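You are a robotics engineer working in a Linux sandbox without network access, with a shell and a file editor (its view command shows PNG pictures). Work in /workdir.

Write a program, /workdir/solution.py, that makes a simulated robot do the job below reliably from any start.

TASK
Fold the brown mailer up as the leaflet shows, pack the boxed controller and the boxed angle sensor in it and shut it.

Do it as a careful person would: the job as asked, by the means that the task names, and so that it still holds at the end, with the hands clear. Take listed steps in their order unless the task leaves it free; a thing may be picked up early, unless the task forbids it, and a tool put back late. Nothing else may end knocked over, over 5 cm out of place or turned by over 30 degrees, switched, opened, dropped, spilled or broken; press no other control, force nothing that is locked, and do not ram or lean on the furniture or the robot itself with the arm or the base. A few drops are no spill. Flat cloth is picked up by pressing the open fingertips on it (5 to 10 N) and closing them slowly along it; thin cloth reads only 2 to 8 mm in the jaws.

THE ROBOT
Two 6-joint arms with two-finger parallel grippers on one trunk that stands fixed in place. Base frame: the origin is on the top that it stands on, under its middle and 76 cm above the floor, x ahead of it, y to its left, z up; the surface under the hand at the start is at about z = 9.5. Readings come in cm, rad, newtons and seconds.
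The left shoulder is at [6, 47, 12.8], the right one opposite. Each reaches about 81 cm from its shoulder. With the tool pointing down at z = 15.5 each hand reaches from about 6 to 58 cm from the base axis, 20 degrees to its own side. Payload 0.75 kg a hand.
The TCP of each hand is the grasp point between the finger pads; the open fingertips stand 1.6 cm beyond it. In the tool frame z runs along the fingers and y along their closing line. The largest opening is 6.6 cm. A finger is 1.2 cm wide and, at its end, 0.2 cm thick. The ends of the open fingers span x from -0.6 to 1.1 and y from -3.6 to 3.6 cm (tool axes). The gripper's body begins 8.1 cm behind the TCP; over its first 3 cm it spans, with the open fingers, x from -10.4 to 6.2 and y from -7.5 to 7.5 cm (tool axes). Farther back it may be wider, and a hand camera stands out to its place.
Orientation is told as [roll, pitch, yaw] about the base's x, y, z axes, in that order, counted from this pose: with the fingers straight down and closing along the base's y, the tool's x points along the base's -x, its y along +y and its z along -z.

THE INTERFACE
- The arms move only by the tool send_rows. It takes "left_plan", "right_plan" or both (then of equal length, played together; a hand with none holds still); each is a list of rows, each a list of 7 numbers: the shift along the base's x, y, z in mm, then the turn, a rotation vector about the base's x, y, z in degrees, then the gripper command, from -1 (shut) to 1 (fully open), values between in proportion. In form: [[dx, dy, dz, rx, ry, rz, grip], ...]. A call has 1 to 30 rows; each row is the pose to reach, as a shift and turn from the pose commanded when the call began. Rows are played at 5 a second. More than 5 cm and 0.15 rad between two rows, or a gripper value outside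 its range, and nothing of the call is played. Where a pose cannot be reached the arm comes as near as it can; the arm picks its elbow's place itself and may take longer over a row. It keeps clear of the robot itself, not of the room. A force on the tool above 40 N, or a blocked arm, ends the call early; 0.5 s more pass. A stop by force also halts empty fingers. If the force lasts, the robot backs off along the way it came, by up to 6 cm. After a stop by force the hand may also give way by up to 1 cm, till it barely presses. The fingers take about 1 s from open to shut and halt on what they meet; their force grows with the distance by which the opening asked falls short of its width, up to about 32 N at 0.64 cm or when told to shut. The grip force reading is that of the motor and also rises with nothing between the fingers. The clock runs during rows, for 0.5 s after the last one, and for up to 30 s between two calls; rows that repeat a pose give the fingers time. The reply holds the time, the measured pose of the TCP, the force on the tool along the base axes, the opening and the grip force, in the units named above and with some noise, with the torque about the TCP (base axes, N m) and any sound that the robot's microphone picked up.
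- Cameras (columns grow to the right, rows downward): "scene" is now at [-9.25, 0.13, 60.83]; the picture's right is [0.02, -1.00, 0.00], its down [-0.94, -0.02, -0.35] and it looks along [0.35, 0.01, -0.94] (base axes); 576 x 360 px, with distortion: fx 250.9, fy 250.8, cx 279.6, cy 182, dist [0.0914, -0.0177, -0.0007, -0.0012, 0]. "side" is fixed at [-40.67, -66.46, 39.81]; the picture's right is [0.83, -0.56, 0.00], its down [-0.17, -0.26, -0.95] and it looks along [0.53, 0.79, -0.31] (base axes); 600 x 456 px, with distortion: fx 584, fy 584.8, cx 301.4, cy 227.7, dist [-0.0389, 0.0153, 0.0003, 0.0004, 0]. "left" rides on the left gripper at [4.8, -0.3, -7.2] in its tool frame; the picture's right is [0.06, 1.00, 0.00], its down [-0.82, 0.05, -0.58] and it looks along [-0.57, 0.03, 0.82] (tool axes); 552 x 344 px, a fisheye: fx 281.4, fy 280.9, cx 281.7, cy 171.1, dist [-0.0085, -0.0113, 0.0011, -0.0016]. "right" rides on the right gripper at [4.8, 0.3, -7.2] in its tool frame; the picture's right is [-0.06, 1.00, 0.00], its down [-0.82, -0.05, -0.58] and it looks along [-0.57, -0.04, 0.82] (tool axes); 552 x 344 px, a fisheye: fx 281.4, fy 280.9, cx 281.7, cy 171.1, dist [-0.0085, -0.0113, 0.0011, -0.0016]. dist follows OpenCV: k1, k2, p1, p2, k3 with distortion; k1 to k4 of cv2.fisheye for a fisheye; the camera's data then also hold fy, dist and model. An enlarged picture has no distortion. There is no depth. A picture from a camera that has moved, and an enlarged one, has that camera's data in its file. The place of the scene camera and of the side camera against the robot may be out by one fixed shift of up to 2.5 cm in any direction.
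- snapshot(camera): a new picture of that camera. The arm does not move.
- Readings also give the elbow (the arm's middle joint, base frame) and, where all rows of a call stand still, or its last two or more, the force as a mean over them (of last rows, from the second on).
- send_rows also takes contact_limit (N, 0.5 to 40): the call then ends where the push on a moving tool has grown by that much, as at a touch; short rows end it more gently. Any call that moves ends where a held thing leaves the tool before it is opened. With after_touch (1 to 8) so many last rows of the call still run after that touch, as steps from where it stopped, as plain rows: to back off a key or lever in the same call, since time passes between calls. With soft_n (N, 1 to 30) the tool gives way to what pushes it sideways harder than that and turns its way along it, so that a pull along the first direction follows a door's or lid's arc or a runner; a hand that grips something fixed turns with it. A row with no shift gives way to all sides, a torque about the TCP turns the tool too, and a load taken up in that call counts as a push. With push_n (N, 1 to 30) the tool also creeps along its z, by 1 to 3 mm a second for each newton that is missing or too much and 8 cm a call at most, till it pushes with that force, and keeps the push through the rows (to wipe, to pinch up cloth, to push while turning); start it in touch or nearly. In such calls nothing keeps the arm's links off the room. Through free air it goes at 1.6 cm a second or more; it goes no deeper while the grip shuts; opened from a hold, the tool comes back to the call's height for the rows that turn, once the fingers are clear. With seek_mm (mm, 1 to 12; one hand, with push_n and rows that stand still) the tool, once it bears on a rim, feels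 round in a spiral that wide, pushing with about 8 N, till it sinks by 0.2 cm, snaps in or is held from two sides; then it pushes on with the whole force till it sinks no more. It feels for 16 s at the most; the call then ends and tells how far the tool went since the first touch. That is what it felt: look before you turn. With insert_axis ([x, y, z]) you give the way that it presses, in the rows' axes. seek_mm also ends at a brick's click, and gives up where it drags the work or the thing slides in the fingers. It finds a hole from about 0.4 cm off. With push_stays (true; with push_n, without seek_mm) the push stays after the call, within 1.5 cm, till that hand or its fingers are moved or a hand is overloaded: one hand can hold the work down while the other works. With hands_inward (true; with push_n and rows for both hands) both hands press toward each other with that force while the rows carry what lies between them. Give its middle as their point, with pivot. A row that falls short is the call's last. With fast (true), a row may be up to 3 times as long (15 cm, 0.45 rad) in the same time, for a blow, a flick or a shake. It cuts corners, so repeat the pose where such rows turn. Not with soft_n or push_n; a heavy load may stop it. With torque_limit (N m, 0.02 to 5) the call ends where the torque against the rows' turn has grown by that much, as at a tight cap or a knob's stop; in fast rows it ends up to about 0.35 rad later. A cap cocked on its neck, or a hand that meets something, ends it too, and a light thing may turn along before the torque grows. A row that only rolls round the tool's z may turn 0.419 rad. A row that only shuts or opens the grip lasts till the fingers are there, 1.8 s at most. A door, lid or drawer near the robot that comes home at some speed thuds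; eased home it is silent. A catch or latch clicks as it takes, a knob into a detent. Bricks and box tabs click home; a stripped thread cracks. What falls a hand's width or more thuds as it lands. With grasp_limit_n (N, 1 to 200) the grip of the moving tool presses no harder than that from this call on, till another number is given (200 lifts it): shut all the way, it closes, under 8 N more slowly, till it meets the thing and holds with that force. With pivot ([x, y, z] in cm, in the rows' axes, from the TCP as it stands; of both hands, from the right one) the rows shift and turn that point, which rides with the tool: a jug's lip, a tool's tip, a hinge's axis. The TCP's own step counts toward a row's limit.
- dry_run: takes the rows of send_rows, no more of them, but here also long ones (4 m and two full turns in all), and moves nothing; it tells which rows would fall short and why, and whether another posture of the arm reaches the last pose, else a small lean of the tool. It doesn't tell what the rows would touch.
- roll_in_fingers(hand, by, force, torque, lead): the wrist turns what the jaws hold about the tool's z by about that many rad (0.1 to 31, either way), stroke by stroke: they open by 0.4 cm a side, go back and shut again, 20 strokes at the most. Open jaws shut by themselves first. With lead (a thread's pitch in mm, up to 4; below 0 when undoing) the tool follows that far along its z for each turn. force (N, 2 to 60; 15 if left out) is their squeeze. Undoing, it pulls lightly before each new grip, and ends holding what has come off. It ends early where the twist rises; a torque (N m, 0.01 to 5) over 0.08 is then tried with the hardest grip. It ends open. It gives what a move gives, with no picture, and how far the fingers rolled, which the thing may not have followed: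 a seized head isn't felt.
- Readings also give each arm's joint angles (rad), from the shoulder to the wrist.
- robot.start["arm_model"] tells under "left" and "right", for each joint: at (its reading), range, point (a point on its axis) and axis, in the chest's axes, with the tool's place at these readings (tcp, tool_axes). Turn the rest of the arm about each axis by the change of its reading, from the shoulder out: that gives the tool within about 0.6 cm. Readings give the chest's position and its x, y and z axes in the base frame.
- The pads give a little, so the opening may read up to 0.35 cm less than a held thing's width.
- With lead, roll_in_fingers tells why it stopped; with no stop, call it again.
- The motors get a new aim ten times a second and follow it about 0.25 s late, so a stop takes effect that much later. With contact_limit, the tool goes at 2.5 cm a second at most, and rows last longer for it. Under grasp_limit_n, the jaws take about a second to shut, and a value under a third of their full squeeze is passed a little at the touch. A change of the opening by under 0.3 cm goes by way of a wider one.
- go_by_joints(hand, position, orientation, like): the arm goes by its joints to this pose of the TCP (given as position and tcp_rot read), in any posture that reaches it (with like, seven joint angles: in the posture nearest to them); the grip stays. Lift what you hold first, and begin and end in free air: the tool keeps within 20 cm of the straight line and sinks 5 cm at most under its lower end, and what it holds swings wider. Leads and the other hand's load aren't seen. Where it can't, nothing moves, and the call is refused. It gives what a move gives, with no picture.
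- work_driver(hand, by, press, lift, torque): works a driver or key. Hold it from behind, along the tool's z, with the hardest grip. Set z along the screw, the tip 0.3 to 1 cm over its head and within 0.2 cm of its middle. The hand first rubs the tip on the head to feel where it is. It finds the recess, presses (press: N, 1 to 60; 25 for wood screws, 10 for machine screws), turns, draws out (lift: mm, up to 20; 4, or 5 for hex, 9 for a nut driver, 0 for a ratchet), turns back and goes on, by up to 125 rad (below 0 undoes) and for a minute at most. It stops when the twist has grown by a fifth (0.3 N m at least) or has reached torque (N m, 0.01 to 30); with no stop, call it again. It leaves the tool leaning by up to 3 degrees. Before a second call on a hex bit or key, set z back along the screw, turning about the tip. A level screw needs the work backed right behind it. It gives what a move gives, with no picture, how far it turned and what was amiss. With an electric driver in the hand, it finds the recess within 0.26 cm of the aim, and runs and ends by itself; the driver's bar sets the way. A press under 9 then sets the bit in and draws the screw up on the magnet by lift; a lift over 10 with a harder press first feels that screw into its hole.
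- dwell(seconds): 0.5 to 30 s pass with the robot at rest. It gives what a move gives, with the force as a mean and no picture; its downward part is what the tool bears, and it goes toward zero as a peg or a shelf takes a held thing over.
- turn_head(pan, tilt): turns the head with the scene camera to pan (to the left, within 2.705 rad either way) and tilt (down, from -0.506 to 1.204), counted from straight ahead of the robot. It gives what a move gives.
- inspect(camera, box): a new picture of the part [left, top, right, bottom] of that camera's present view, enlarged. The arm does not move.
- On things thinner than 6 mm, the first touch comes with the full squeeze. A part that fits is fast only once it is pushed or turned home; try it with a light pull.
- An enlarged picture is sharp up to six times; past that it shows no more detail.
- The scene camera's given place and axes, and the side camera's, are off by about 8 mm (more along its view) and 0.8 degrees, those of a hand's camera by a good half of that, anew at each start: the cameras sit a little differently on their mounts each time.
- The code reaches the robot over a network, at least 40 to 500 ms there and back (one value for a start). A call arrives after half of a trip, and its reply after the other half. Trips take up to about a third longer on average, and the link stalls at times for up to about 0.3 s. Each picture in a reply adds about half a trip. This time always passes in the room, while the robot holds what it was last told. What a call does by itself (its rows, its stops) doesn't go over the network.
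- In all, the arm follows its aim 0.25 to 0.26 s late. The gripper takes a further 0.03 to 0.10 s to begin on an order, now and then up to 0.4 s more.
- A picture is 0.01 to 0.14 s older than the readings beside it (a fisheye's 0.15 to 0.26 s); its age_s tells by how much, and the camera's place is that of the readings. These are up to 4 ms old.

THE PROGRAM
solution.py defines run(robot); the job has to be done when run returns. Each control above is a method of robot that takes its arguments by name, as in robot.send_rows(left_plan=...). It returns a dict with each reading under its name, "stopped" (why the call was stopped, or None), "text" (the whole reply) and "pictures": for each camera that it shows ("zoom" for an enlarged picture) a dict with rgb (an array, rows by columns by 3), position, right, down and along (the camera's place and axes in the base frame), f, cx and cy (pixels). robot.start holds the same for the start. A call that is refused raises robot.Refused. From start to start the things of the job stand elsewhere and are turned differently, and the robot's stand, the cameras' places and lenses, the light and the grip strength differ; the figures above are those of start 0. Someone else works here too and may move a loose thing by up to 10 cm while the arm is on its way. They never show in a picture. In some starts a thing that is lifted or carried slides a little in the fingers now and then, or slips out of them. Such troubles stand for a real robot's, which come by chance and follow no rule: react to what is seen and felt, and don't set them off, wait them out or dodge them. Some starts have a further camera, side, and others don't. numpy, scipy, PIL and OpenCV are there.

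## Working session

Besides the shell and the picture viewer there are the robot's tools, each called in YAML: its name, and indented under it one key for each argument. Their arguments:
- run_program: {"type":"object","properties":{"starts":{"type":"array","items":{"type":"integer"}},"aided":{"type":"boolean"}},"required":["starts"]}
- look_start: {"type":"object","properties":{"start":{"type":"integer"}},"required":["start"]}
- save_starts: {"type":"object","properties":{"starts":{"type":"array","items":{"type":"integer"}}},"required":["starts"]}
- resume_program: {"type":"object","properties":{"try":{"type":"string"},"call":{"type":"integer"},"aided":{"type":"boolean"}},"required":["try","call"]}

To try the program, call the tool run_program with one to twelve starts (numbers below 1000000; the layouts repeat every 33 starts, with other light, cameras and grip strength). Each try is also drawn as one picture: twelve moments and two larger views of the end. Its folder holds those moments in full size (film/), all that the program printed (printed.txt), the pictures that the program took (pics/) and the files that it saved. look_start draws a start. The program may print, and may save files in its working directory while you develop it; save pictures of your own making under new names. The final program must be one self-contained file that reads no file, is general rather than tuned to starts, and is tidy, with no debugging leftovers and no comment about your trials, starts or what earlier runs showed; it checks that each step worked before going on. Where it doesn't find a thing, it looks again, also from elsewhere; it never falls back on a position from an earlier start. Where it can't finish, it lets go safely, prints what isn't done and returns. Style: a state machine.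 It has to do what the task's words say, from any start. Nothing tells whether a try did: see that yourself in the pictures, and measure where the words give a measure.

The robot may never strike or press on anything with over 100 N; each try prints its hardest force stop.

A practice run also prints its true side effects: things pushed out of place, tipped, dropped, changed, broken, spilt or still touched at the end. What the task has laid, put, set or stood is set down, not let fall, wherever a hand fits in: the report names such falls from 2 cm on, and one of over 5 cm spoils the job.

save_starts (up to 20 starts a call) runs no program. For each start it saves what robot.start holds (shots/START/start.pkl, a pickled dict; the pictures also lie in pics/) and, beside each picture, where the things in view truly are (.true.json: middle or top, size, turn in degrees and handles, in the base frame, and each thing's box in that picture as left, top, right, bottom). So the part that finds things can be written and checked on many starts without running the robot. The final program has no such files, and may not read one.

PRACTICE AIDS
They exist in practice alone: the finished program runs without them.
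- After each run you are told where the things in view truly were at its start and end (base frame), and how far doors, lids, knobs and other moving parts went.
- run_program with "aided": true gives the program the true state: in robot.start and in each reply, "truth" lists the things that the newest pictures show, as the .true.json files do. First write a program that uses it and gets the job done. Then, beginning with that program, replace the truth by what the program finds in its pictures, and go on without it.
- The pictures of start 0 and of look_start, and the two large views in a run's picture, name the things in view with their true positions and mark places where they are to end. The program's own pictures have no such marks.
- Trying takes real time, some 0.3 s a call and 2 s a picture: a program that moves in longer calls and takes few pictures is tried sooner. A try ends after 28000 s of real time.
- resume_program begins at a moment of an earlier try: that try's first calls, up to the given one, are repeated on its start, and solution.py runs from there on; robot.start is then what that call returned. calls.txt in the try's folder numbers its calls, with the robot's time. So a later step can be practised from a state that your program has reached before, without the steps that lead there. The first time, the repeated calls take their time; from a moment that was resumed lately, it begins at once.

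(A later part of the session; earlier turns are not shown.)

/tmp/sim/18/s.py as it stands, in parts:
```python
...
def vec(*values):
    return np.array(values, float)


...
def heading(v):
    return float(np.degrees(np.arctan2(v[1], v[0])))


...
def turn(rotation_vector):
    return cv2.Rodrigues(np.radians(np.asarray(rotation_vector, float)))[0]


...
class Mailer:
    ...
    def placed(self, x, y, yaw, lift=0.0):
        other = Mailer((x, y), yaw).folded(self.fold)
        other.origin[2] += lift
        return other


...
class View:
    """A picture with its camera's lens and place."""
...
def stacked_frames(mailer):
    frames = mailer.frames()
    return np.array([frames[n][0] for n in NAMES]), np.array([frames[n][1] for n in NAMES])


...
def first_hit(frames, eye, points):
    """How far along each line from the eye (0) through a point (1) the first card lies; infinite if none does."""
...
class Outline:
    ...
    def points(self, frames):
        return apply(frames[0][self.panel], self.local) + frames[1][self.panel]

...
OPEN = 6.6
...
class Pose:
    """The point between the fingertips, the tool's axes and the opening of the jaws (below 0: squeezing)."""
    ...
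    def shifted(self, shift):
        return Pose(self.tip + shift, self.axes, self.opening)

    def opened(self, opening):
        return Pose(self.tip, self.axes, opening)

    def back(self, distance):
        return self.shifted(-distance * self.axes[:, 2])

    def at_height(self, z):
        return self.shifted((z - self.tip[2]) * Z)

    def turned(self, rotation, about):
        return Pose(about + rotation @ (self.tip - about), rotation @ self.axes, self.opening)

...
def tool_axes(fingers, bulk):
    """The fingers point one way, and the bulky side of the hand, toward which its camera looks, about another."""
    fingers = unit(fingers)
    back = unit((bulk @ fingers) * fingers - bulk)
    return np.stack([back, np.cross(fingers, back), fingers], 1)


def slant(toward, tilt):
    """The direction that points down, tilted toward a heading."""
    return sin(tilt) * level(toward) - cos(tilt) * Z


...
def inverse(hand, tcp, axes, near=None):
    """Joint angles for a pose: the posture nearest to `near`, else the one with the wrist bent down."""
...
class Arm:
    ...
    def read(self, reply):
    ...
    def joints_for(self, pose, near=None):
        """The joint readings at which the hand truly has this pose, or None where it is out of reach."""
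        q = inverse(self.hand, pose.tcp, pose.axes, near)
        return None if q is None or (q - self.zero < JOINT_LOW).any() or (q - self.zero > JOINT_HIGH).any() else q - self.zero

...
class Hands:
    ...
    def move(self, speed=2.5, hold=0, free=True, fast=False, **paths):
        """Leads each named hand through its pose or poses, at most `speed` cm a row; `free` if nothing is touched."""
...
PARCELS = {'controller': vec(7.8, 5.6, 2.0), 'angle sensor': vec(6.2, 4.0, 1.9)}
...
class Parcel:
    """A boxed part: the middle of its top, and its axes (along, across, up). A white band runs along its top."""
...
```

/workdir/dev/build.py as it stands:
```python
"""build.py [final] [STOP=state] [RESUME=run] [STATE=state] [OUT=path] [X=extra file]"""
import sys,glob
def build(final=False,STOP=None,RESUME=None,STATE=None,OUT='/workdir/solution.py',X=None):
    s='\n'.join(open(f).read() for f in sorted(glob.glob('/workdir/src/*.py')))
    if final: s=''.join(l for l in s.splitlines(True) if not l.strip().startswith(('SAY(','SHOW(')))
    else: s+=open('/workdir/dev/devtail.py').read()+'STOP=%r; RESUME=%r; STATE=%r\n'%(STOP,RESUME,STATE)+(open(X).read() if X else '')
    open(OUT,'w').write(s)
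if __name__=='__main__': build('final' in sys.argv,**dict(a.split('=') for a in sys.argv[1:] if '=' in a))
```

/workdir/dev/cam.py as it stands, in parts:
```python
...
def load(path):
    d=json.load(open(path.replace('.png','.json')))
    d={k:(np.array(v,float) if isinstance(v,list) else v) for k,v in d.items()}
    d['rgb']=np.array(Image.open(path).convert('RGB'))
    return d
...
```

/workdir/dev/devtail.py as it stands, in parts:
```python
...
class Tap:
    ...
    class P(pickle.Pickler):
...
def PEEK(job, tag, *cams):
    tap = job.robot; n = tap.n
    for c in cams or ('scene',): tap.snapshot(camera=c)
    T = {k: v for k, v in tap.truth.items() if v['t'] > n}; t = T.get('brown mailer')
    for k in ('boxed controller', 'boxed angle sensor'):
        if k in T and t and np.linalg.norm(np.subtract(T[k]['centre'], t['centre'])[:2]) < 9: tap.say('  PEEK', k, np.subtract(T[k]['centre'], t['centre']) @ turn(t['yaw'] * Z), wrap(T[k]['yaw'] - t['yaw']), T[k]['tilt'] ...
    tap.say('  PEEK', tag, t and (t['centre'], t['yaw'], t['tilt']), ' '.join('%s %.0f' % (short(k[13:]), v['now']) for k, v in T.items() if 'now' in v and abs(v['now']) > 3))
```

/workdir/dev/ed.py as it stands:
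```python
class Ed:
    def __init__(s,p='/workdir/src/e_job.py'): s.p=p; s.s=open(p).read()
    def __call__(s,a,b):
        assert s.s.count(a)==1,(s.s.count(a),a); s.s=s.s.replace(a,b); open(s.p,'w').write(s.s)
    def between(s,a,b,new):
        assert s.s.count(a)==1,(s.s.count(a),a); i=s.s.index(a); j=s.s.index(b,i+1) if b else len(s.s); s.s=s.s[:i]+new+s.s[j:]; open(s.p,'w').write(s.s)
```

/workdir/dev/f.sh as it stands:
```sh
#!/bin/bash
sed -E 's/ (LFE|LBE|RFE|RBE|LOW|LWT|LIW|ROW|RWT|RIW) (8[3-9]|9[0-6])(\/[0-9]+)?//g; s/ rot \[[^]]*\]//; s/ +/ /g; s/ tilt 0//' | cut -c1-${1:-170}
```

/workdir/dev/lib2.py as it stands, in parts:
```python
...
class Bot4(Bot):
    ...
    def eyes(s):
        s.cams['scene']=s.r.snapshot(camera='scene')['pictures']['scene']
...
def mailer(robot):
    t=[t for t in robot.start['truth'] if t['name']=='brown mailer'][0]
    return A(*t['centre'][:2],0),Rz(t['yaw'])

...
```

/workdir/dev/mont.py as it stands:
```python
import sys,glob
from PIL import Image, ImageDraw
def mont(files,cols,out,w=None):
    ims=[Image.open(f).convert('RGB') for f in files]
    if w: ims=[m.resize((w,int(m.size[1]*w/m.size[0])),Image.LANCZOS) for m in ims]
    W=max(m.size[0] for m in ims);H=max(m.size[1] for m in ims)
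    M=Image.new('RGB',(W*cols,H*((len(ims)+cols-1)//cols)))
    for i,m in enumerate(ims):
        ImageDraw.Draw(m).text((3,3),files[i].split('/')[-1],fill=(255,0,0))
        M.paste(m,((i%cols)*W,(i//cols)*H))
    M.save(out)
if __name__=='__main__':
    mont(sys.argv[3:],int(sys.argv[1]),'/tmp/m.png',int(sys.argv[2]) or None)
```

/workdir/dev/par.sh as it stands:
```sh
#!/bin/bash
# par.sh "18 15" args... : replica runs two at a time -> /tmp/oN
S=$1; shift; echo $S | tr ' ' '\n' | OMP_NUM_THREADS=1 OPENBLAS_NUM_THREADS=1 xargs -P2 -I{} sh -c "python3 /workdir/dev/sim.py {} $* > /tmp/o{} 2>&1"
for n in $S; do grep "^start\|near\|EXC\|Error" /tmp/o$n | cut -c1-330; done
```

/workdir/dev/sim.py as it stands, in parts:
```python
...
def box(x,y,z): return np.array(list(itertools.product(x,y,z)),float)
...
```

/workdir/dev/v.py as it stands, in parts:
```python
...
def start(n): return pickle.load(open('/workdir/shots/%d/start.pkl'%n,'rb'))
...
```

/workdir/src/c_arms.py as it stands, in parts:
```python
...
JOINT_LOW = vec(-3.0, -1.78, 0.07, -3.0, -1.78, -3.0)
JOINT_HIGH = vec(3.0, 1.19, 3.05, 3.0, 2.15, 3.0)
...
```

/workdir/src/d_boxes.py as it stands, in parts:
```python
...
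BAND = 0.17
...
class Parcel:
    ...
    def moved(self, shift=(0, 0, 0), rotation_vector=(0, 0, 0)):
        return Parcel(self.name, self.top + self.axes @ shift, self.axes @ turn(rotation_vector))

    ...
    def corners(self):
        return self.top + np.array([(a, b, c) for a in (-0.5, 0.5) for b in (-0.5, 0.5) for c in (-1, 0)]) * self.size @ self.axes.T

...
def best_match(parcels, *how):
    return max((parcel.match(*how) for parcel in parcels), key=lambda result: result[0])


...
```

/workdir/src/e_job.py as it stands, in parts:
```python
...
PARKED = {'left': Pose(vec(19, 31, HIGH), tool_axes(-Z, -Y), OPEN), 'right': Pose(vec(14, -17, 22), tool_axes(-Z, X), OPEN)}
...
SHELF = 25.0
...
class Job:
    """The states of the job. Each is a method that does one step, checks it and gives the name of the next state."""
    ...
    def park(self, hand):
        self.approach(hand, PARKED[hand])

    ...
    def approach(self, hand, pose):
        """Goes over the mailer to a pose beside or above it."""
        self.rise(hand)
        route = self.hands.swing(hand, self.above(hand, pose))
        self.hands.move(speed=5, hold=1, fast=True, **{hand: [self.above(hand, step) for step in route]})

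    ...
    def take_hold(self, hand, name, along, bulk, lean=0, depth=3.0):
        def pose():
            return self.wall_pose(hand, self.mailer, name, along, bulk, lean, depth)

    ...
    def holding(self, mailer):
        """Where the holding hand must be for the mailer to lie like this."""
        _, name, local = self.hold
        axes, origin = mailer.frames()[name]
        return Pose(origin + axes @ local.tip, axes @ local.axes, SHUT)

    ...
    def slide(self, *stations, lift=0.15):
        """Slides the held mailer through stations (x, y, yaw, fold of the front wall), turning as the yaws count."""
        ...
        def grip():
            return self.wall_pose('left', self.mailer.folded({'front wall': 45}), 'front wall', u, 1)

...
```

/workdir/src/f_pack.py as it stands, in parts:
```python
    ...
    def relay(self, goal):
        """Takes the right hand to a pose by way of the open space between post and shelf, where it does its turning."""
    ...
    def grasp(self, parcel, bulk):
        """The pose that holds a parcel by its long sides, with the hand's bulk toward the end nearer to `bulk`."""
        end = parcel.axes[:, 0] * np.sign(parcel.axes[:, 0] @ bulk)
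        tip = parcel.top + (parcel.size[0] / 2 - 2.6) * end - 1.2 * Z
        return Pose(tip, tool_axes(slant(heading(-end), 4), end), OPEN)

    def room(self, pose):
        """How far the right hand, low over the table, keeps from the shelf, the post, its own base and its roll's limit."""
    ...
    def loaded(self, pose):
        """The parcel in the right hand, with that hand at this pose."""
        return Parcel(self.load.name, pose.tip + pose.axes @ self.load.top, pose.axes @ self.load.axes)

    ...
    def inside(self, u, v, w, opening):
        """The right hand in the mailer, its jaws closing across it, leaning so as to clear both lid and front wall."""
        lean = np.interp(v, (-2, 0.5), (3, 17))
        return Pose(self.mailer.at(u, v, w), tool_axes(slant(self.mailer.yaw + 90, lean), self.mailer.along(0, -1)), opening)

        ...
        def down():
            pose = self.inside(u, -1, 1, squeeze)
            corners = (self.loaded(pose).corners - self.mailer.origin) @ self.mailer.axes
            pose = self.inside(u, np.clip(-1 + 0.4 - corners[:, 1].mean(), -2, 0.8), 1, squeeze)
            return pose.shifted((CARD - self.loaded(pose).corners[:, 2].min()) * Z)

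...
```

View /tmp/m.png

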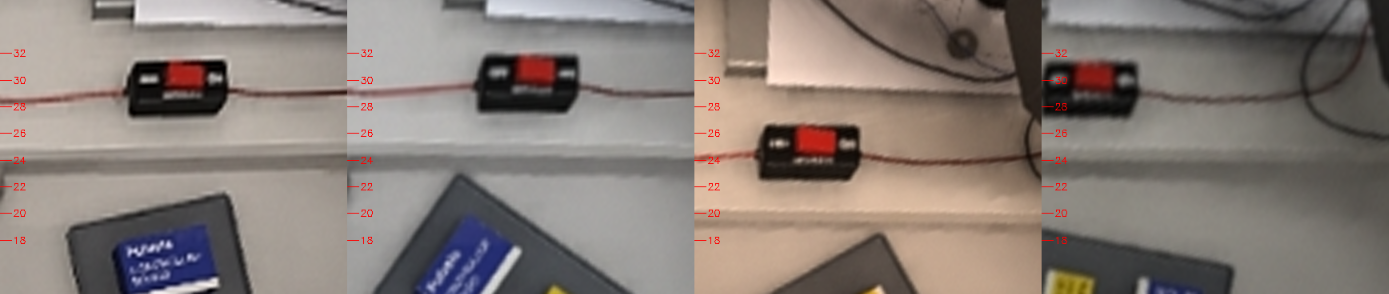

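```bash
cd /workdir && python3 - <<'E'
import sys; sys.path.insert(0,'dev')
from ed import Ed
e=Ed('src/f_pack.py')
e("""        self.take_hold('left', 'tuck flap', 0, -1)
        self.slide((12, 17, self.mailer.yaw), (12, 17, 20), (12, 11.5, 20), lift=0.4)
""","""        self.park('right')
        self.take_hold('left', 'tuck flap', 0, -1)
        self.slide((12, 17, self.mailer.yaw), (12, 17, 20), PACKING, lift=0.4)
""")
e("""        return Pose(tip, tool_axes(slant(heading(-end), 4), end), OPEN)
""","""        pose = Pose(tip, tool_axes(slant(heading(-end), 4), end), OPEN)
        overlap = (pose.tip + FINGER_RIM @ pose.axes.T)[:, 0].max() - (SHELF - 0.8)
        return pose.turned(turn(np.clip(7 * overlap, 0, 11) * -np.sign(end[1]) * end), tip)
""")
e("min(SHELF - rim[:, 0].max(),","min(SHELF + 2 - rim[:, 0].max(),")
e("""        viewing = self.grasp(parcel, bulk).shifted(6 * Z - 4 * bulk)
        self.relay(viewing.shifted(3 * Z))
        self.hands.move(hold=1, right=viewing)
""","""        self.relay(self.grasp(parcel, bulk).shifted(-4 * bulk).at_height(12.5 if parcel.top[0] > 12 else 9))
""")
e("""        self.hands.move(hold=1, right=grip.shifted(2.2 * Z))
""","""        self.hands.move(hold=1, right=[grip.back(9), grip.back(2.4)])
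""")
e("right=arm.aim.shifted(6 * Z))","right=arm.aim.back(9))")
e("np.linalg.norm(self.mailer.origin[:2] - (12, 11.5)) > 2","np.linalg.norm(self.mailer.origin[:2] - PACKING[:2]) > 2")
e("            self.relay(PARKED['right'].opened(squeeze))\n","")
e=Ed('src/e_job.py')
e("SHELF = 25.0\n","SHELF = 24.5\nPACKING = (13, 11.8, 20)\nFINGER_RIM = np.array([(x, y, -6.5) for x in (-2.3, 2.3) for y in (-5.9, 5.9)])\n")
e("self.approach(hand, PARKED[hand])","self.approach(hand, PARKED[hand].opened(self.hands[hand].aim.opening) if hand == 'right' and self.load else PARKED[hand])")
e=Ed('dev/sim.py'); e("box((lg[0]-2,55),(-45,lg[1]+1),(8,9.5))","box((lg[0]-2.5,55),(-45,lg[1]+1),(7.5,9.5))")
E
cat > /tmp/gr.py <<'E'
import json,glob,pickle,sys,time
for f in sorted(glob.glob('/workdir/src/[a-d]*.py')): exec(open(f).read())
exec(''.join(open(f).read()+'\n' for f in sorted(glob.glob('/workdir/src/[e-g]*.py'))))
np.set_printoptions(precision=1,suppress=True,linewidth=170)
class R: start=pickle.load(open('shots/0/start.pkl','rb'))
j=Job(R); a=j.hands['right']
for n in range(33):
    T={}
    for f in glob.glob('shots/%d/pics/*.true.json'%n):
        t=json.load(open(f)); T.update({x['name']:x for x in (t if isinstance(t,list) else t['things'])})
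    o=''
    for k in PARCELS:
        b=T['boxed '+k]; p=Parcel(k,vec(*b['centre'])+Z,turn(b['yaw']*Z)); r=[j.room(j.grasp(p,s*p.axes[:,0])) for s in(1,-1)]; bulk=p.axes[:,0]*(1 if r[0]>r[1] else -1); g=j.grasp(p,bulk)
        qs=[a.joints_for(x) for x in (g,g.back(9),g.shifted(-4*bulk).at_height(12.5 if p.top[0]>12 else 9))]
        o+=' %s hd %4.0f tilt %2.0f fx %.1f roll %s |'%(np.array(r),heading(bulk),np.degrees(np.arcsin(abs(g.axes[2,1]))),(g.tip+FINGER_RIM@g.axes.T)[:,0].max(),'NONE' if any(q is None for q in qs) else '%.2f'%max(abs(q[5]) for q in qs))
    print(n,o)
E
python3 /tmp/gr.py
```

```text
0  [-1.2  8.3] hd  153 tilt  0 fx 17.9 roll 1.41 | [3.5 7.1] hd  153 tilt  0 fx 14.6 roll 1.38 |
1  [1.4 2.1] hd  101 tilt 11 fx 23.9 roll 0.52 | [4.1 8.5] hd  101 tilt  0 fx 16.9 roll 0.43 |
2  [-inf  7.8] hd   80 tilt  0 fx 16.7 roll 0.03 | [7.7 1.2] hd -100 tilt  0 fx 7.6 roll 2.82 |
3  [8.9 6.6] hd   60 tilt  0 fx 16.0 roll 0.41 | [ 1.8 -inf] hd   60 tilt  0 fx 23.1 roll 0.07 |
4  [6.7 3.2] hd -137 tilt  0 fx 16.3 roll 2.56 | [8.3 6.8] hd -137 tilt  0 fx 10.9 roll 2.33 |
5  [11.2  4.1] hd  173 tilt  0 fx 10.1 roll 1.56 | [6.2 3.9] hd  173 tilt  0 fx 11.9 roll 1.58 |
6  [-3.8  4.2] hd  145 tilt  0 fx 23.0 roll 1.41 | [0.7 8.5] hd  145 tilt  0 fx 18.7 roll 1.39 |
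7  [5.3 5.4] hd  100 tilt  0 fx 19.4 roll 0.41 | [-0.8  0.6] hd  100 tilt  0 fx 10.9 roll 0.14 |
8  [ 1.6 11.5] hd -167 tilt  0 fx 13.2 roll 1.99 | [0.5 6.6] hd -167 tilt  0 fx 15.8 roll 2.22 |
9  [-inf   2.] hd   74 tilt  7 fx 23.9 roll 0.07 | [0.6 7.2] hd   74 tilt  0 fx 16.1 roll 0.17 |
10  [3.4 0.7] hd -172 tilt  0 fx 13.6 roll 2.10 | [10.9  2.7] hd -172 tilt  0 fx 13.1 roll 1.94 |
11  [-0.6  5.2] hd   84 tilt  0 fx 19.9 roll 0.14 | [-1.   1.1] hd   84 tilt  0 fx 11.2 roll 0.14 |
12  [ 3.5 10.1] hd -122 tilt  0 fx 6.1 roll 2.41 | [9.8 7.4] hd   58 tilt  0 fx 14.8 roll 0.49 |
13  [13.2  9. ] hd  152 tilt  0 fx 4.3 roll 0.87 | [6.1 9.1] hd  -28 tilt  0 fx 10.8 roll 2.10 |
14  [-2.5  7.1] hd  155 tilt  0 fx 18.9 roll 1.52 | [1.9 4.2] hd  155 tilt  0 fx 15.9 roll 1.56 |
15  [3.9 8.8] hd -150 tilt  0 fx 13.2 roll 2.22 | [0.2 7.5] hd -150 tilt  0 fx 18.3 roll 2.47 |
16  [2.2 1.6] hd  -99 tilt  0 fx 23.1 roll 2.93 | [-inf  5.5] hd   81 tilt  0 fx 14.9 roll 0.07 |
17  [3.8 6.7] hd  119 tilt  0 fx 19.6 roll 0.81 | [4.6 9.1] hd  119 tilt  0 fx 12.3 roll 0.55 |
18  [-inf   8.] hd   84 tilt  0 fx 14.9 roll 0.00 | [7.1 5.1] hd  -96 tilt  0 fx 5.9 roll 2.81 |
19  [6.9 4.4] hd  -12 tilt  0 fx 7.8 roll 1.88 | [ 9.7 11.1] hd  168 tilt  0 fx 3.3 roll 1.17 |
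20  [-3.6  5.5] hd -169 tilt  0 fx 18.2 roll 2.03 | [-4.5  3.8] hd -169 tilt  0 fx 20.6 roll 2.17 |
21  [ 7.1 -2.5] hd -155 tilt  0 fx 18.9 roll 2.42 | [8.9 1.9] hd -155 tilt  0 fx 15.9 roll 2.23 |
22  [5.1 1.3] hd -146 tilt  0 fx 16.5 roll 2.49 | [10.1  6.9] hd -146 tilt  0 fx 12.3 roll 2.25 |
23  [4.5 7.4] hd  -58 tilt  0 fx 10.8 roll 2.67 | [3.5 6.8] hd  -58 tilt  0 fx 17.8 roll 2.43 |
24  [ 8.5 -1.4] hd  169 tilt  0 fx 16.0 roll 1.68 | [ 3.6 -2.2] hd  169 tilt  0 fx 18.3 roll 1.67 |
25  [0.  5.2] hd   85 tilt  0 fx 19.9 roll 0.15 | [-inf  0.6] hd   85 tilt  0 fx 11.2 roll 0.12 |
26  [ 0.6 -inf] hd  102 tilt  0 fx 7.8 roll 0.07 | [3.  8.5] hd  -78 tilt  0 fx 16.8 roll 2.80 |
27  [7.4 7. ] hd  -10 tilt  0 fx 10.5 roll 1.76 | [7.2 8.2] hd  170 tilt  0 fx 6.2 roll 1.34 |
28  [3.9 0.7] hd -134 tilt  0 fx 19.4 roll 2.76 | [11.1  7.6] hd -134 tilt  0 fx 13.7 roll 2.48 |
29  [6.2 2.2] hd  100 tilt  0 fx 12.3 roll 0.19 | [4.4 4. ] hd  100 tilt  0 fx 20.9 roll 0.52 |
30  [3.  5.5] hd   87 tilt  0 fx 19.5 roll 0.21 | [-inf  3.5] hd   87 tilt  0 fx 10.8 roll 0.10 |
31  [10.2  4.9] hd  134 tilt  0 fx 15.2 roll 1.00 | [ 5.1 -0.7] hd  134 tilt  0 fx 22.0 roll 1.19 |
32  [7.4 7. ] hd -178 tilt  0 fx 4.5 roll 1.51 | [6.4 7. ] hd    2 tilt  0 fx 7.0 roll 1.64 |
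```

```bash
cd /workdir && dev/par.sh "18 6" resume=turn_to_pack stop=hold_tuck; python3 dev/build.py RESUME=051_start6@208
```

```text
start 18 t 460 peak 2 {'name': 'brown mailer', 'centre': [12.6, 11.9, 0.1], 'yaw': 19.1, 'tilt': 0} FW 82 BW 86 L 2 TF -4 RFE 88 RBE 89 ROW 88 RWT 86 RIW 84 LFE 88 LBE 89 LOW 88 LWT 86 LIW 84 {'left', 'right'}
start 6 t 413 peak 2 {'name': 'brown mailer', 'centre': [12.7, 11.5, 0.1], 'yaw': 18.7, 'tilt': 0} FW 82 BW 91 RFE 89 RBE 89 ROW 89 RWT 86 RIW 84 LFE 89 LBE 89 LOW 89 LWT 86 LIW 84 {'left', 'right'}
  near shelf/right rail 1.4 @351-353
```

resume_program:
  try: "051_start6"
  call: 208
  aided: true

```text
start 6: the program ran to its end; ended at 581 s after 92 calls; force stops 0; side effects: mailer flap is still touched; picture: runs/056_start6/film.png
truly, at the start (base frame, cm): brown mailer middle [10.2, 20.3, 0.1], turned -81.0 degrees; boxed controller middle [19.2, -19.4, 1.4], turned -35.0 degrees; brown mailer inside top [10.6, 20.3, 0.3], turned -81.0 degrees; boxed angle sensor middle [14.2, -26.6, 1.4], turned -35.0 degrees; red crocodile clip middle [40.9, -7.8, 20.3], turned -85.0 degrees; red battery lead middle [34.3, -5.0, 12.0]; lead battery middle [44.3, -8.1, 14.9], turned -85.0 degrees; mailer leaflet middle [48.7, 32.6, 13.3], turned -86.0 degrees; red motor switch middle [28.8, -21.0, 11.8], turned to 12.0 degrees (shut -12.0, open 12.0); black battery lead middle [40.1, -22.7, 13.5]; black switch box middle [28.8, -21.0, 10.5], turned -90.0 degrees; grey usb plug middle [47.6, -19.5, 11.7], turned 75.0 degrees; grey usb cable middle [49.0, -1.1, 4.1]; loose-ended white wire middle [40.4, -27.4, 12.0]; blue controller board middle [46.9, -24.5, 14.4], turned 57.0 degrees; thin red wire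 middle [42.2, -27.9, 11.8]
truly, at the end (base frame, cm): brown mailer middle [7.1, 17.9, 0.2], turned -58.0 degrees; boxed controller middle [9.7, 15.0, 1.3], turned 36.0 degrees; brown mailer inside top [7.5, 18.1, 0.3], turned -58.0 degrees; boxed angle sensor middle [6.5, 20.2, 1.3], turned 32.0 degrees; brown mailer tuck flap middle [12.9, 21.5, 18.5], turned to 1.8 degrees (shut 90.0, open 0.0); brown mailer lid middle [12.3, 21.1, 11.1], turned to -0.5 degrees (shut 90.0, open 0.0); brown mailer right lid wing middle [14.1, 13.9, 11.3], turned to 95.2 degrees (shut 90.0, open 0.0); brown mailer left lid wing middle [7.1, 29.1, 11.1], turned to 1.2 degrees (shut 90.0, open 0.0); brown mailer back wall middle [11.5, 20.6, 3.2], turned to 85.1 degrees (shut 90.0, open 0.0); brown mailer left wall top middle [3.0, 24.6, 6.4], turned to 93.9 degrees (shut 90.0, open 0.0); brown mailer right wall top middle [11.5, 11.2, 6.4], turned to 94.9 degrees (shut 90.0, open 0.0); brown mailer left back ear middle [5.5, 26.2, 3.3], turned to 89.4 degrees (shut 90.0, open 0.0); red motor switch middle [28.8, -21.0, 11.8], turned to 12.0 degrees (shut -12.0, open 12.0); brown mailer left inner wall middle [3.1, 24.3, 3.4], turned to 85.4 degrees (shut 90.0, open 0.0); brown mailer left outer wall middle [2.8, 24.9, 3.4], turned to 89.5 degrees (shut 90.0, open 0.0); brown mailer right inner wall middle [11.2, 11.4, 3.4], turned to 84.4 degrees (shut 90.0, open 0.0)
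truly, parts that move: red motor switch turns from -12 (shut) to 12 (open) degrees: 12 at the start, 12 to 12 on the way, 12 at the end; brown mailer tuck flap turns from 90 (shut) to 0 (open) degrees: 0.6 at the start, -1.3 to 1.8 on the way, 1.8 at the end; brown mailer left lid wing turns from 90 (shut) to 0 (open) degrees: 1.2 at the start, 1.2 to 1.2 on the way, 1.2 at the end; brown mailer right lid wing turns from 90 (shut) to 0 (open) degrees: 0.5 at the start, 0.5 to 172 on the way, 95.2 at the end; brown mailer lid turns from 90 (shut) to 0 (open) degrees: 0.1 at the start, -0.8 to 2.4 on the way, -0.5 at the end; brown mailer right wall top turns from 90 (shut) to 0 (open) degrees: 95 at the start, 94.9 to 95 on the way, 94.9 at the end; brown mailer right inner wall turns from 90 (shut) to 0 (open) degrees: 84.3 at the start, 84.3 to 84.4 on the way, 84.4 at the end; brown mailer right outer wall turns from 90 (shut) to 0 (open) degrees: 89.5 at the start, 89.5 to 89.5 on the way, 89.5 at the end
EXC <run_path>.Failed: the left hand cannot reach [13.3 21.8 18.5] | 1625:run > 1475:fold_wing > 1004:slide > 989:carry > 600:move > 552:lead
```

```bash
cd /workdir && cat $(ls -d runs/* | tail -1)/log.txt | dev/f.sh 150
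```

```text
416 #0 TEXT ['2.89 times; it has an f, cx and cy of its own']
416 #208 resumed 423.3 turn_to_pack
423 #208 STATE turn_to_pack
430 #213 look 213 0.98 at [10.07 10.73 0.1 ] yaw 150.9 err [-0.03 0.33 0. ] -0.1 FW 87/88 BW 86
435 #215 hold l tip [ 7.36 5.26 18.34] err [ 0.36 0.04 -0.01] F [ 0.4 -2.6 0.4] w 0.15
451 #222 look 221 0.99 at [13.34 12.04 0.1 ] yaw 20.5 err [0.04 0.44 0. ] -0.5 FW 87 BW 85/85
451 #222 STATE pick
451 #223 parcel controller [ 19.01 -18.94 2.4 ] -34.0 0.57
451 #223 room [np.float64(-3.7004948384044596), np.float64(4.327878732943315)]
460 #227 parcel controller [ 19.21 -19.18 2.4 ] -35.0 0.58
464 #229 down r tip [ 18.15 -18.31 1.4 ] err [0.01 0.13 0.2 ] F [0.3 0.8 1.7] w 6.63
465 #230 gripped r tip [ 18.15 -18.34 1.31] err [0. 0.1 0.11] F [-0.9 -1.4 6.1] w 5.43
467 #231 STATE place
476 #235 look 184 0.97 at [13.34 12.04 0.1 ] yaw 20.5 err [0.04 0.44 0. ] -0.5 FW 88/88 BW 85/85
476 #236 load 0.71 [-1.02 -0.55 -1.64] [0. 3. 0.]
480 #238 entering r tip [14.55 12.51 8.01] err [ 0.11 -0.02 -0.14] F [0.5 5.4 0.5] w 5.43
480 #240 PEEK boxed controller [1.36 1.3 8.3 ] 90.0 11
480 #240 PEEK entering ([13.3, 11.7, 0.1], 21.0, 0) FW 88 BW 85
482 #241 set down r tip [14.55 12.45 2.96] err [ 0.11 -0.08 0.01] F [0.1 1.2 1.7] w 5.45
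486 #243 STATE make_room
486 #244 look 192 0.98 at [13.29 12.21 0.1 ] yaw 20.5 err [0.09 0.41 0. ] -0.5 FW 88/88 BW 85/85
486 #245 parcel controller [14.12 13.36 2.2 ] 110.0 0.75
497 #248 spread r tip [10.47 11.38 0.64] err [-0.13 -0.03 -0.16] F [-0.3 -0.5 1.7] w 5.2
506 #253 look 224 0.98 at [12.83 12.17 0.1 ] yaw 20.3 err [0.03 0.37 0. ] 0.3 FW 88 BW 85/85
506 #254 parcel controller [16.26 14.09 2.2 ] 114.0 0.76
506 #254 STATE pick
506 #255 parcel angle sensor [ 14.14 -25.91 2.3 ] -35.0 0.72
506 #255 room [np.float64(0.7133016655141553), np.float64(8.586004114464679)]
516 #259 parcel angle sensor [ 14.28 -26.35 2.3 ] -35.0 0.37
520 #261 down r tip [ 13.82 -26.25 1.21] err [-0.05 -0.19 0.11] F [-0.1 0.3 1.6] w 6.57
522 #262 gripped r tip [ 13.9 -26.29 1.17] err [ 0.02 -0.23 0.07] F [0.6 0.4 4.4] w 3.91
524 #263 STATE place
533 #267 look 169 0.98 at [12.83 12.15 0.1 ] yaw 20.3 err [0.03 0.35 0. ] 0.3 FW 88/88 BW 85/85
533 #268 load 0.89 [-0.14 0. 0.21] [ 0. -3. -0.]
536 #270 entering r tip [10.37 11.43 6.6 ] err [-0.14 -0.06 0.14] F [0.4 1.2 1.6] w 3.91
536 #272 PEEK boxed controller [3.79 0.75 1.2 ] 95.0 0
536 #272 PEEK boxed angle sensor [-2.49 0.48 6.9 ] 91.0 11
536 #272 PEEK entering ([12.8, 11.8, 0.1], 20.0, 0) FW 88 BW 85
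539 #273 set down r tip [10.51 11.63 1.44] err [0. 0.14 0.18] F [0.4 0.4 0.2] w 3.91
543 #275 STATE hold_tuck
550 #280 look 201 0.95 at [12.83 12.14 0.1 ] yaw 20.3 err [ 0.03 0.34 -0. ] 0.3 FW 88 BW 85/85
554 #282 hold l tip [10.8 17.99 18.05] err [ 0.15 -0.03 -0.29] F [ 0.1 -0.3 9.5] w 0.16
554 #282 STATE fold_wing
562 #285 look 223 0.93 at [ 7.56 18.04 0.1 ] yaw -57.6 err [0.06 0.34 0. ] 0.4 FW 88 BW 84/85
564 #286 hold l tip [12.98 21.38 18.17] err [ 0.1 -0.03 -0.17] F [-0.3 -0.8 -0.5] w 0.15
576 #291 swept l tip [12.96 21.66 18.09] err [0.12 0.08 0.14] F [ 1.5 -0.5 5.7] w 0.15
576 #291 swept r tip [14.49 16.43 10.73] err [ 0.18 -0.04 -0.04] F [-1.4 -6.5 0.6] w 3.44
576 #292 PEEK boxed controller [3.77 0.65 1.1 ] 94.0 1
576 #292 PEEK boxed angle sensor [-2.28 0.67 1. ] 90.0 1
576 #292 PEEK swept ([7.2, 18.0, 0.2], -59.0, 1) RLWi 132 FW 88 BW 85
579 #293 pinched l tip [12.88 21.61 18.11] err [0.04 0.02 0.16] F [ 0.4 -2.6 5.1] w 0.15
579 #293 pinched r tip [14.97 16.96 10.65] err [-0.03 0.05 -0.07] F [-2.7 -4.6 0.5] w 0.53
579 #295 PEEK boxed controller [3.81 0.81 1.1 ] 94.0 3
579 #295 PEEK boxed angle sensor [-2.3 0.85 1.1 ] 90.0 3
579 #295 PEEK pinched ([7.1, 17.8, 0.3], -58.0, 3) RLWi 172 FW 88 BW 85
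583 #298 look 311 0.88 at [ 7.31 18.17 0.04] yaw -58.1 err [ 0.21 0.37 -0.16] -0.1 tilt 1 FW 89 BW 84/85 RLWi 110/95
589 #300 STATE fold_wing
589 #300 EXC <run_path>.Failed: the left hand cannot reach [13.3 21.8 18.5] | 1625:run > 1475:fold_wing > 1004:slide > 989:carry > 600:move > 552:lead
```

```bash
cd /workdir && cat dev/lk.py; R=runs/056_start6; ls $R/pics | grep right.png | tr '\n' ' '; python3 dev/mont.py 3 440 $(ls $R/pics/*right.png | head -6)
```

```text
"""lk.py DIR call [call...] [k=scale] [prior] : overlays of saved looks -> /tmp/m.png"""
import sys
exec(open('/workdir/dev/v.py').read())
def thaw(o):
    if isinstance(o,dict) and '__c' in o:
        x=object.__new__(globals()[o['__c']]); x.__dict__.update(thaw(o['d']))
        if o['__c']=='View':
            y=View(dict(position=x.position,right=x.axes[:,0],down=x.axes[:,1],along=x.axes[:,2],f=1,cx=0,cy=0,rgb=x.rgb)); x.layers=y.layers
        return x
    return {k:thaw(v) for k,v in o.items()} if isinstance(o,dict) else type(o)(thaw(v) for v in o) if isinstance(o,(list,tuple)) else o
def getlook(d,n):
    d=d if d.startswith('/') else '/tmp/sim/'+d if d.isdigit() else '/workdir/runs/'+d
    f=glob.glob(d+'/looks/%03d.pkl'%int(n))+glob.glob(d+'/looks_%03d.pkl'%int(n))+glob.glob(d+'/%03d.pkl'%int(n))
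    return thaw(pickle.load(open(f[0],'rb')))
if __name__=='__main__':
    kw=dict(a.split('=') for a in sys.argv[2:] if '=' in a); ims=[]
    for n in [a for a in sys.argv[2:] if a.isdigit()]:
        L=getlook(sys.argv[1],n)
        for v in L['views']:
            k=float(kw.get('w',460))/v.size[0]
            ims.append(cv2.resize(np.ascontiguousarray(v.rgb),None,fx=k,fy=k,interpolation=cv2.INTER_AREA) if 'raw' in sys.argv else overlay(L['prior' if 'prior' in sys.argv else 'found'],v,k,text=n))
    save(ims,min(len(ims),int(kw.get('c',2))))
269_right.png 279_right.png 283_right.png 288_right.png 303_right.png 312_right.png 317_right.png 341_right.png 343_right.png 
```

View /tmp/m.png

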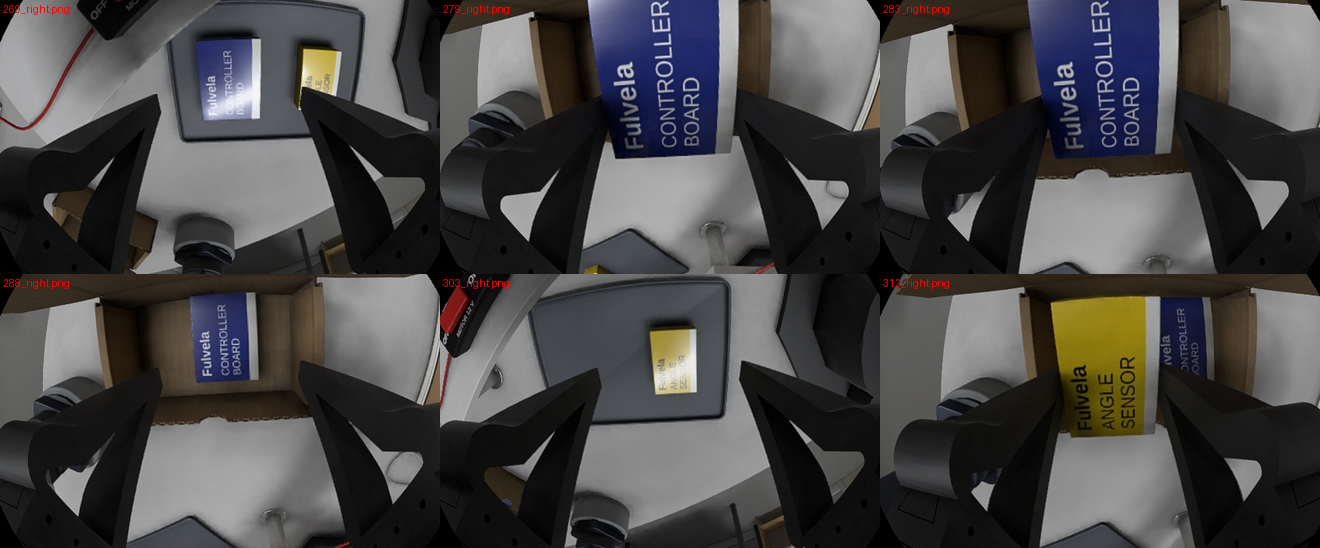

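```bash
cd /workdir && cat > dev/st.py <<'E'
import json,glob,pickle,sys,time
exec(''.join(open(f).read()+'\n' for f in sorted(glob.glob('/workdir/src/*.py'))))
np.set_printoptions(precision=2,suppress=True,linewidth=170); SAY=print; SHOW=lambda *a:0
def thaw(o):
    if isinstance(o,dict) and '__c' in o:
        x=object.__new__(globals()[o['__c']]); x.__dict__.update(thaw(o['d']))
        if o['__c']=='View':
            y=View(dict(position=x.position,right=x.axes[:,0],down=x.axes[:,1],along=x.axes[:,2],f=1,cx=0,cy=0,rgb=x.rgb)); x.layers=y.layers; x.logs=y.logs; x.cast=y.cast
        return x
    return {k:thaw(v) for k,v in o.items()} if isinstance(o,dict) else type(o)(thaw(v) for v in o) if isinstance(o,(list,tuple)) else o
def getjob(run,call=9999):
    S=pickle.load(open(glob.glob('/workdir/runs/%s*/state.pkl'%run)[0],'rb')); k=min(S,key=lambda k:abs(S[k][1]-call)); state,n,a,arms,e=thaw(S[k])
    class R: start=pickle.load(open('/workdir/shots/0/start.pkl','rb'))
    j=Job(R); j.__dict__.update(a); j.hands.arms.update(arms); j.eyes.__dict__.update(e); print(state,n); return j
def getlook(run,n): return thaw(pickle.load(open(glob.glob('/workdir/runs/%s*/looks/%s.pkl'%(run,n if isinstance(n,str) else '%03d'%n))[0],'rb')))
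E
python3 - <<'E'
exec(open('/workdir/dev/st.py').read())
j=getjob('056'); a=j.hands['left']; print(a.aim_joints,a.zero,a.aim.tip)
m=j.mailer.placed(*j.mailer.origin[:2],j.mailer.yaw,.4); p=j.holding(m); print(p.tip,inverse('left',p.tcp,p.axes,a.aim_joints)-a.zero)
E
```

```text
fold_wing 300
[ 1.23 -0.34  2.03  0.12  1.44 -2.96] [ 0.02  0.    0.   -0.05 -0.01  0.05] [12.84 21.59 17.94]
[13.33 21.84 18.5 ] [ 1.18 -0.35  2.01  0.15  1.46 -3.01]
```

```bash
cd /workdir && python3 - <<'E'
import sys; sys.path.insert(0,'dev')
from ed import Ed
e=Ed('src/c_arms.py')
e("""        return None if q is None or (q - self.zero < JOINT_LOW).any() or (q - self.zero > JOINT_HIGH).any() else q - self.zero
""","""        if q is None:
            return None
        within = np.clip(q - self.zero, JOINT_LOW, JOINT_HIGH)
        return within if abs(q - self.zero - within).max() < 0.04 else None
""")
e=Ed('src/g_shut.py'); e("(7.5, 18, -58)","(7.5, 18, -50)")
e=Ed('src/d_boxes.py')
e.between("        length, width = np.round","        points = self.top","""        length, width = np.round(self.size[:2] / pitch).astype(int)
        band, spare = round(BAND * width), np.round(np.broadcast_to(reach, 2) / pitch).astype(int)
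        along, across = (pitch * (np.arange(n + 2 * k + 1) - n / 2 - k) for n, k in zip((length, width), spare))
""")
e.between("        tint = logs","        sides, ends","""        red, green, blue = np.moveaxis(logs, 2, 0)
        colour = np.clip(((blue - red if self.name == 'controller' else green - blue - 2 * abs(red - green)) - 0.1) / 0.3, 0, 1)
""")
e.between("        hidden = ~view","        edges = sum(","""        shown = view.inside(pixels)
        if mailer:
            shown &= first_hit(stacked_frames(mailer), view.position, points.reshape(-1, 3)).reshape(shown.shape) > 0.98

        def mean(values, rows, columns):
            sums = cv2.integral(np.dstack([values * shown + 0.1 * ~shown, shown + 0.25 * ~shown]))
            (top, bottom), (left, right) = ([slice(i, i + 2 * k + 1) for i in (a, b + 1)] for (a, b), k in zip((rows, columns), spare[::-1]))
            sums = sums[bottom, right] - sums[top, right] - sums[bottom, left] + sums[top, left]
            return sums[..., 0] / sums[..., 1]

""")
e("self.moved(pitch * vec(column - spare, row - spare, 0))","self.moved(pitch * vec(column - spare[0], row - spare[1], 0))")
e("What is out of sight counts as half seen.","What is out of sight counts for little.")
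e=Ed('src/f_pack.py')
e.between("        for depth, tilt, reach, pitch in","        SAY('  load'","""        score, found = best_match([found.moved(depth * Z).moved(rotation_vector=tilt * Y) for depth in (-0.8, -0.4, 0, 0.4)
                                   for tilt in range(-24, 25, 6)], view, (2, 0.1), 0.1)
""")
e.between("        def down():","        self.relay(self.within","""        def down():
            pose = self.inside(u, -1, 0.9, squeeze)
            middle = (self.loaded(pose).corners.mean(0) - self.mailer.origin) @ self.mailer.axes
            return self.inside(u, np.clip(-0.6 - middle[1], -2, 0.8), 0.9, squeeze)

""")
e("down().shifted(7 * Z)))","down().shifted(7.5 * Z)))")
e("right=[down().shifted(0.7 * Z), down().shifted(0.2 * Z), down().shifted(-0.2 * Z)])","right=[down().shifted(height * Z) for height in (1, 0.5, 0, -0.5)])")
e("""        free = down().opened(self.load.size[1] + 0.8)
        self.hands.move(free=False, hold=2, right=[down().opened(self.load.size[1]), free])
""","""        PEEK(self, 'set down', 'scene', 'right')
        free = down().at_height(arm.pose.tip[2]).opened(self.load.size[1] + 0.8)
        self.hands.move(free=False, hold=2, right=[free.opened(squeeze), free.opened(self.load.size[1]), free])
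""")
e=Ed('dev/devtail.py')
e("    job.eyes.refine = refined\n","""    job.eyes.refine = refined
    from_hand = job.eyes.from_hand
    def kept(hand):
        v = from_hand(hand); a = job.hands[hand].pose
        if state in ('pick', 'place', 'make_room'): P(open('looks/h%03d.pkl' % tap.n, 'wb')).dump(dict(view=v, pose=a, load=job.load, mailer=job.mailer))
        return v
    job.eyes.from_hand = kept
""")
E
dev/par.sh "18 6" resume=turn_to_pack; python3 dev/build.py RESUME=051_start18@208
```

```text
start 18 t 573 peak 9 {'name': 'brown mailer', 'centre': [13.8, 14.2, 0.1], 'yaw': 168.3, 'tilt': 0} FW 80 BW 91 L 78 TF 95 RFE 88 RBE 89 ROW 88 RWT 85 RIW 84 RLWi 102 LFE 88 LBE 89 LOW 89 LWT 86 LIW 84 LLWi 101 {'right', 'left'}
  near left d405/right d405 1.1 @517-517; 1.2 @521-521
start 6 t 525 peak 9 {'name': 'brown mailer', 'centre': [14.1, 14.9, 0.1], 'yaw': 168.7, 'tilt': 0} FW 80 BW 91 L 78 TF 96 RFE 88 RBE 89 ROW 88 RWT 85 RIW 84 RLWi 102 LFE 88 LBE 89 LOW 89 LWT 86 LIW 84 LLWi 99 {'right', 'left'}
  near shelf/right rail 1.4 @351-353
```

resume_program:
  try: "051_start18"
  call: 208
  aided: true

```text
start 18: the program ran to its end; ended at 716 s after 155 calls; force stops 0; side effects: none; picture: runs/057_start18/film.png
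truly, at the start (base frame, cm): brown mailer middle [10.4, 21.0, 0.1], turned -68.0 degrees; boxed controller middle [8.6, -22.5, 1.4], turned -96.0 degrees; brown mailer inside top [10.8, 21.2, 0.3], turned -68.0 degrees; boxed angle sensor middle [-0.1, -21.6, 1.4], turned -96.0 degrees; red battery lead middle [34.3, -5.0, 12.0]; red crocodile clip middle [40.9, -7.8, 20.3], turned -85.0 degrees; lead battery middle [44.3, -8.1, 14.9], turned -85.0 degrees; brown mailer right inner wall middle [17.2, 4.3, 0.1], turned to -0.0 degrees (shut 90.0, open 0.0); red motor switch middle [28.8, -21.0, 11.8], turned to 12.0 degrees (shut -12.0, open 12.0); brown mailer right wall top middle [15.9, 7.3, 0.1], turned to -0.0 degrees (shut 90.0, open 0.0); black switch box middle [28.8, -21.0, 10.5], turned -90.0 degrees; brown mailer right back ear middle [21.4, 14.7, 0.1], turned to 0.0 degrees (shut 90.0, open 0.0); brown mailer right lid wing middle [28.7, 18.1, 0.1], turned to 0.0 degrees (shut 90.0, open 0.0); grey usb cable middle [49.0, -1.1, 4.1]; brown mailer right outer wall middle [14.6, 10.5, 0.1], turned to -0.0 degrees (shut 90.0, open 0.0); black battery lead middle [40.1, -22.7, 13.5]
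truly, at the end (base frame, cm): brown mailer middle [14.6, 16.9, 0.1], turned 167.0 degrees; boxed controller middle [10.5, 17.0, 1.3], turned -100.0 degrees; boxed angle sensor middle [16.9, 15.5, 1.2], turned 77.0 degrees; brown mailer tuck flap middle [15.4, 20.8, 8.6], turned to 100.8 degrees (shut 90.0, open 0.0); brown mailer lid middle [14.4, 15.9, 8.8], turned to 60.5 degrees (shut 90.0, open 0.0); brown mailer left lid wing middle [21.4, 15.5, 6.8], turned to 95.4 degrees (shut 90.0, open 0.0); brown mailer back wall middle [13.5, 12.0, 3.3], turned to 88.5 degrees (shut 90.0, open 0.0); brown mailer right lid wing middle [7.7, 18.6, 6.8], turned to 94.4 degrees (shut 90.0, open 0.0); brown mailer left wall top middle [22.3, 15.1, 6.4], turned to 92.4 degrees (shut 90.0, open 0.0); brown mailer front wall middle [15.7, 21.8, 3.2], turned to 86.0 degrees (shut 90.0, open 0.0); brown mailer right wall top middle [6.8, 18.6, 6.4], turned to 94.4 degrees (shut 90.0, open 0.0); brown mailer left inner wall middle [22.0, 15.2, 3.3], turned to 86.9 degrees (shut 90.0, open 0.0); brown mailer left front ear middle [23.0, 18.0, 3.2], turned to 89.4 degrees (shut 90.0, open 0.0); brown mailer left back ear middle [21.7, 12.4, 3.1], turned to 89.4 degrees (shut 90.0, open 0.0); brown mailer right inner wall middle [7.1, 18.5, 3.3], turned to 84.9 degrees (shut 90.0, open 0.0); brown mailer right front ear middle [7.5, 21.5, 3.2], turned to 89.4 degrees (shut 90.0, open 0.0)
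truly, parts that move: brown mailer right inner wall turns from 90 (shut) to 0 (open) degrees: -0 at the start, -0 to 108.6 on the way, 84.9 at the end; red motor switch turns from -12 (shut) to 12 (open) degrees: 12 at the start, 12 to 12 on the way, 12 at the end; brown mailer right wall top turns from 90 (shut) to 0 (open) degrees: -0 at the start, -0 to 94.9 on the way, 94.4 at the end; brown mailer right back ear turns from 90 (shut) to 0 (open) degrees: 0 at the start, -45 to 162.4 on the way, 89.4 at the end; brown mailer right lid wing turns from 90 (shut) to 0 (open) degrees: 0 at the start, 0 to 172 on the way, 94.4 at the end; brown mailer right outer wall turns from 90 (shut) to 0 (open) degrees: -0 at the start, -0 to 90.4 on the way, 89.6 at the end; brown mailer right front ear turns from 90 (shut) to 0 (open) degrees: -0 at the start, -0 to 159.6 on the way, 89.4 at the end; brown mailer back wall turns from 90 (shut) to 0 (open) degrees: -0 at the start, -0 to 156.2 on the way, 88.5 at the end
```

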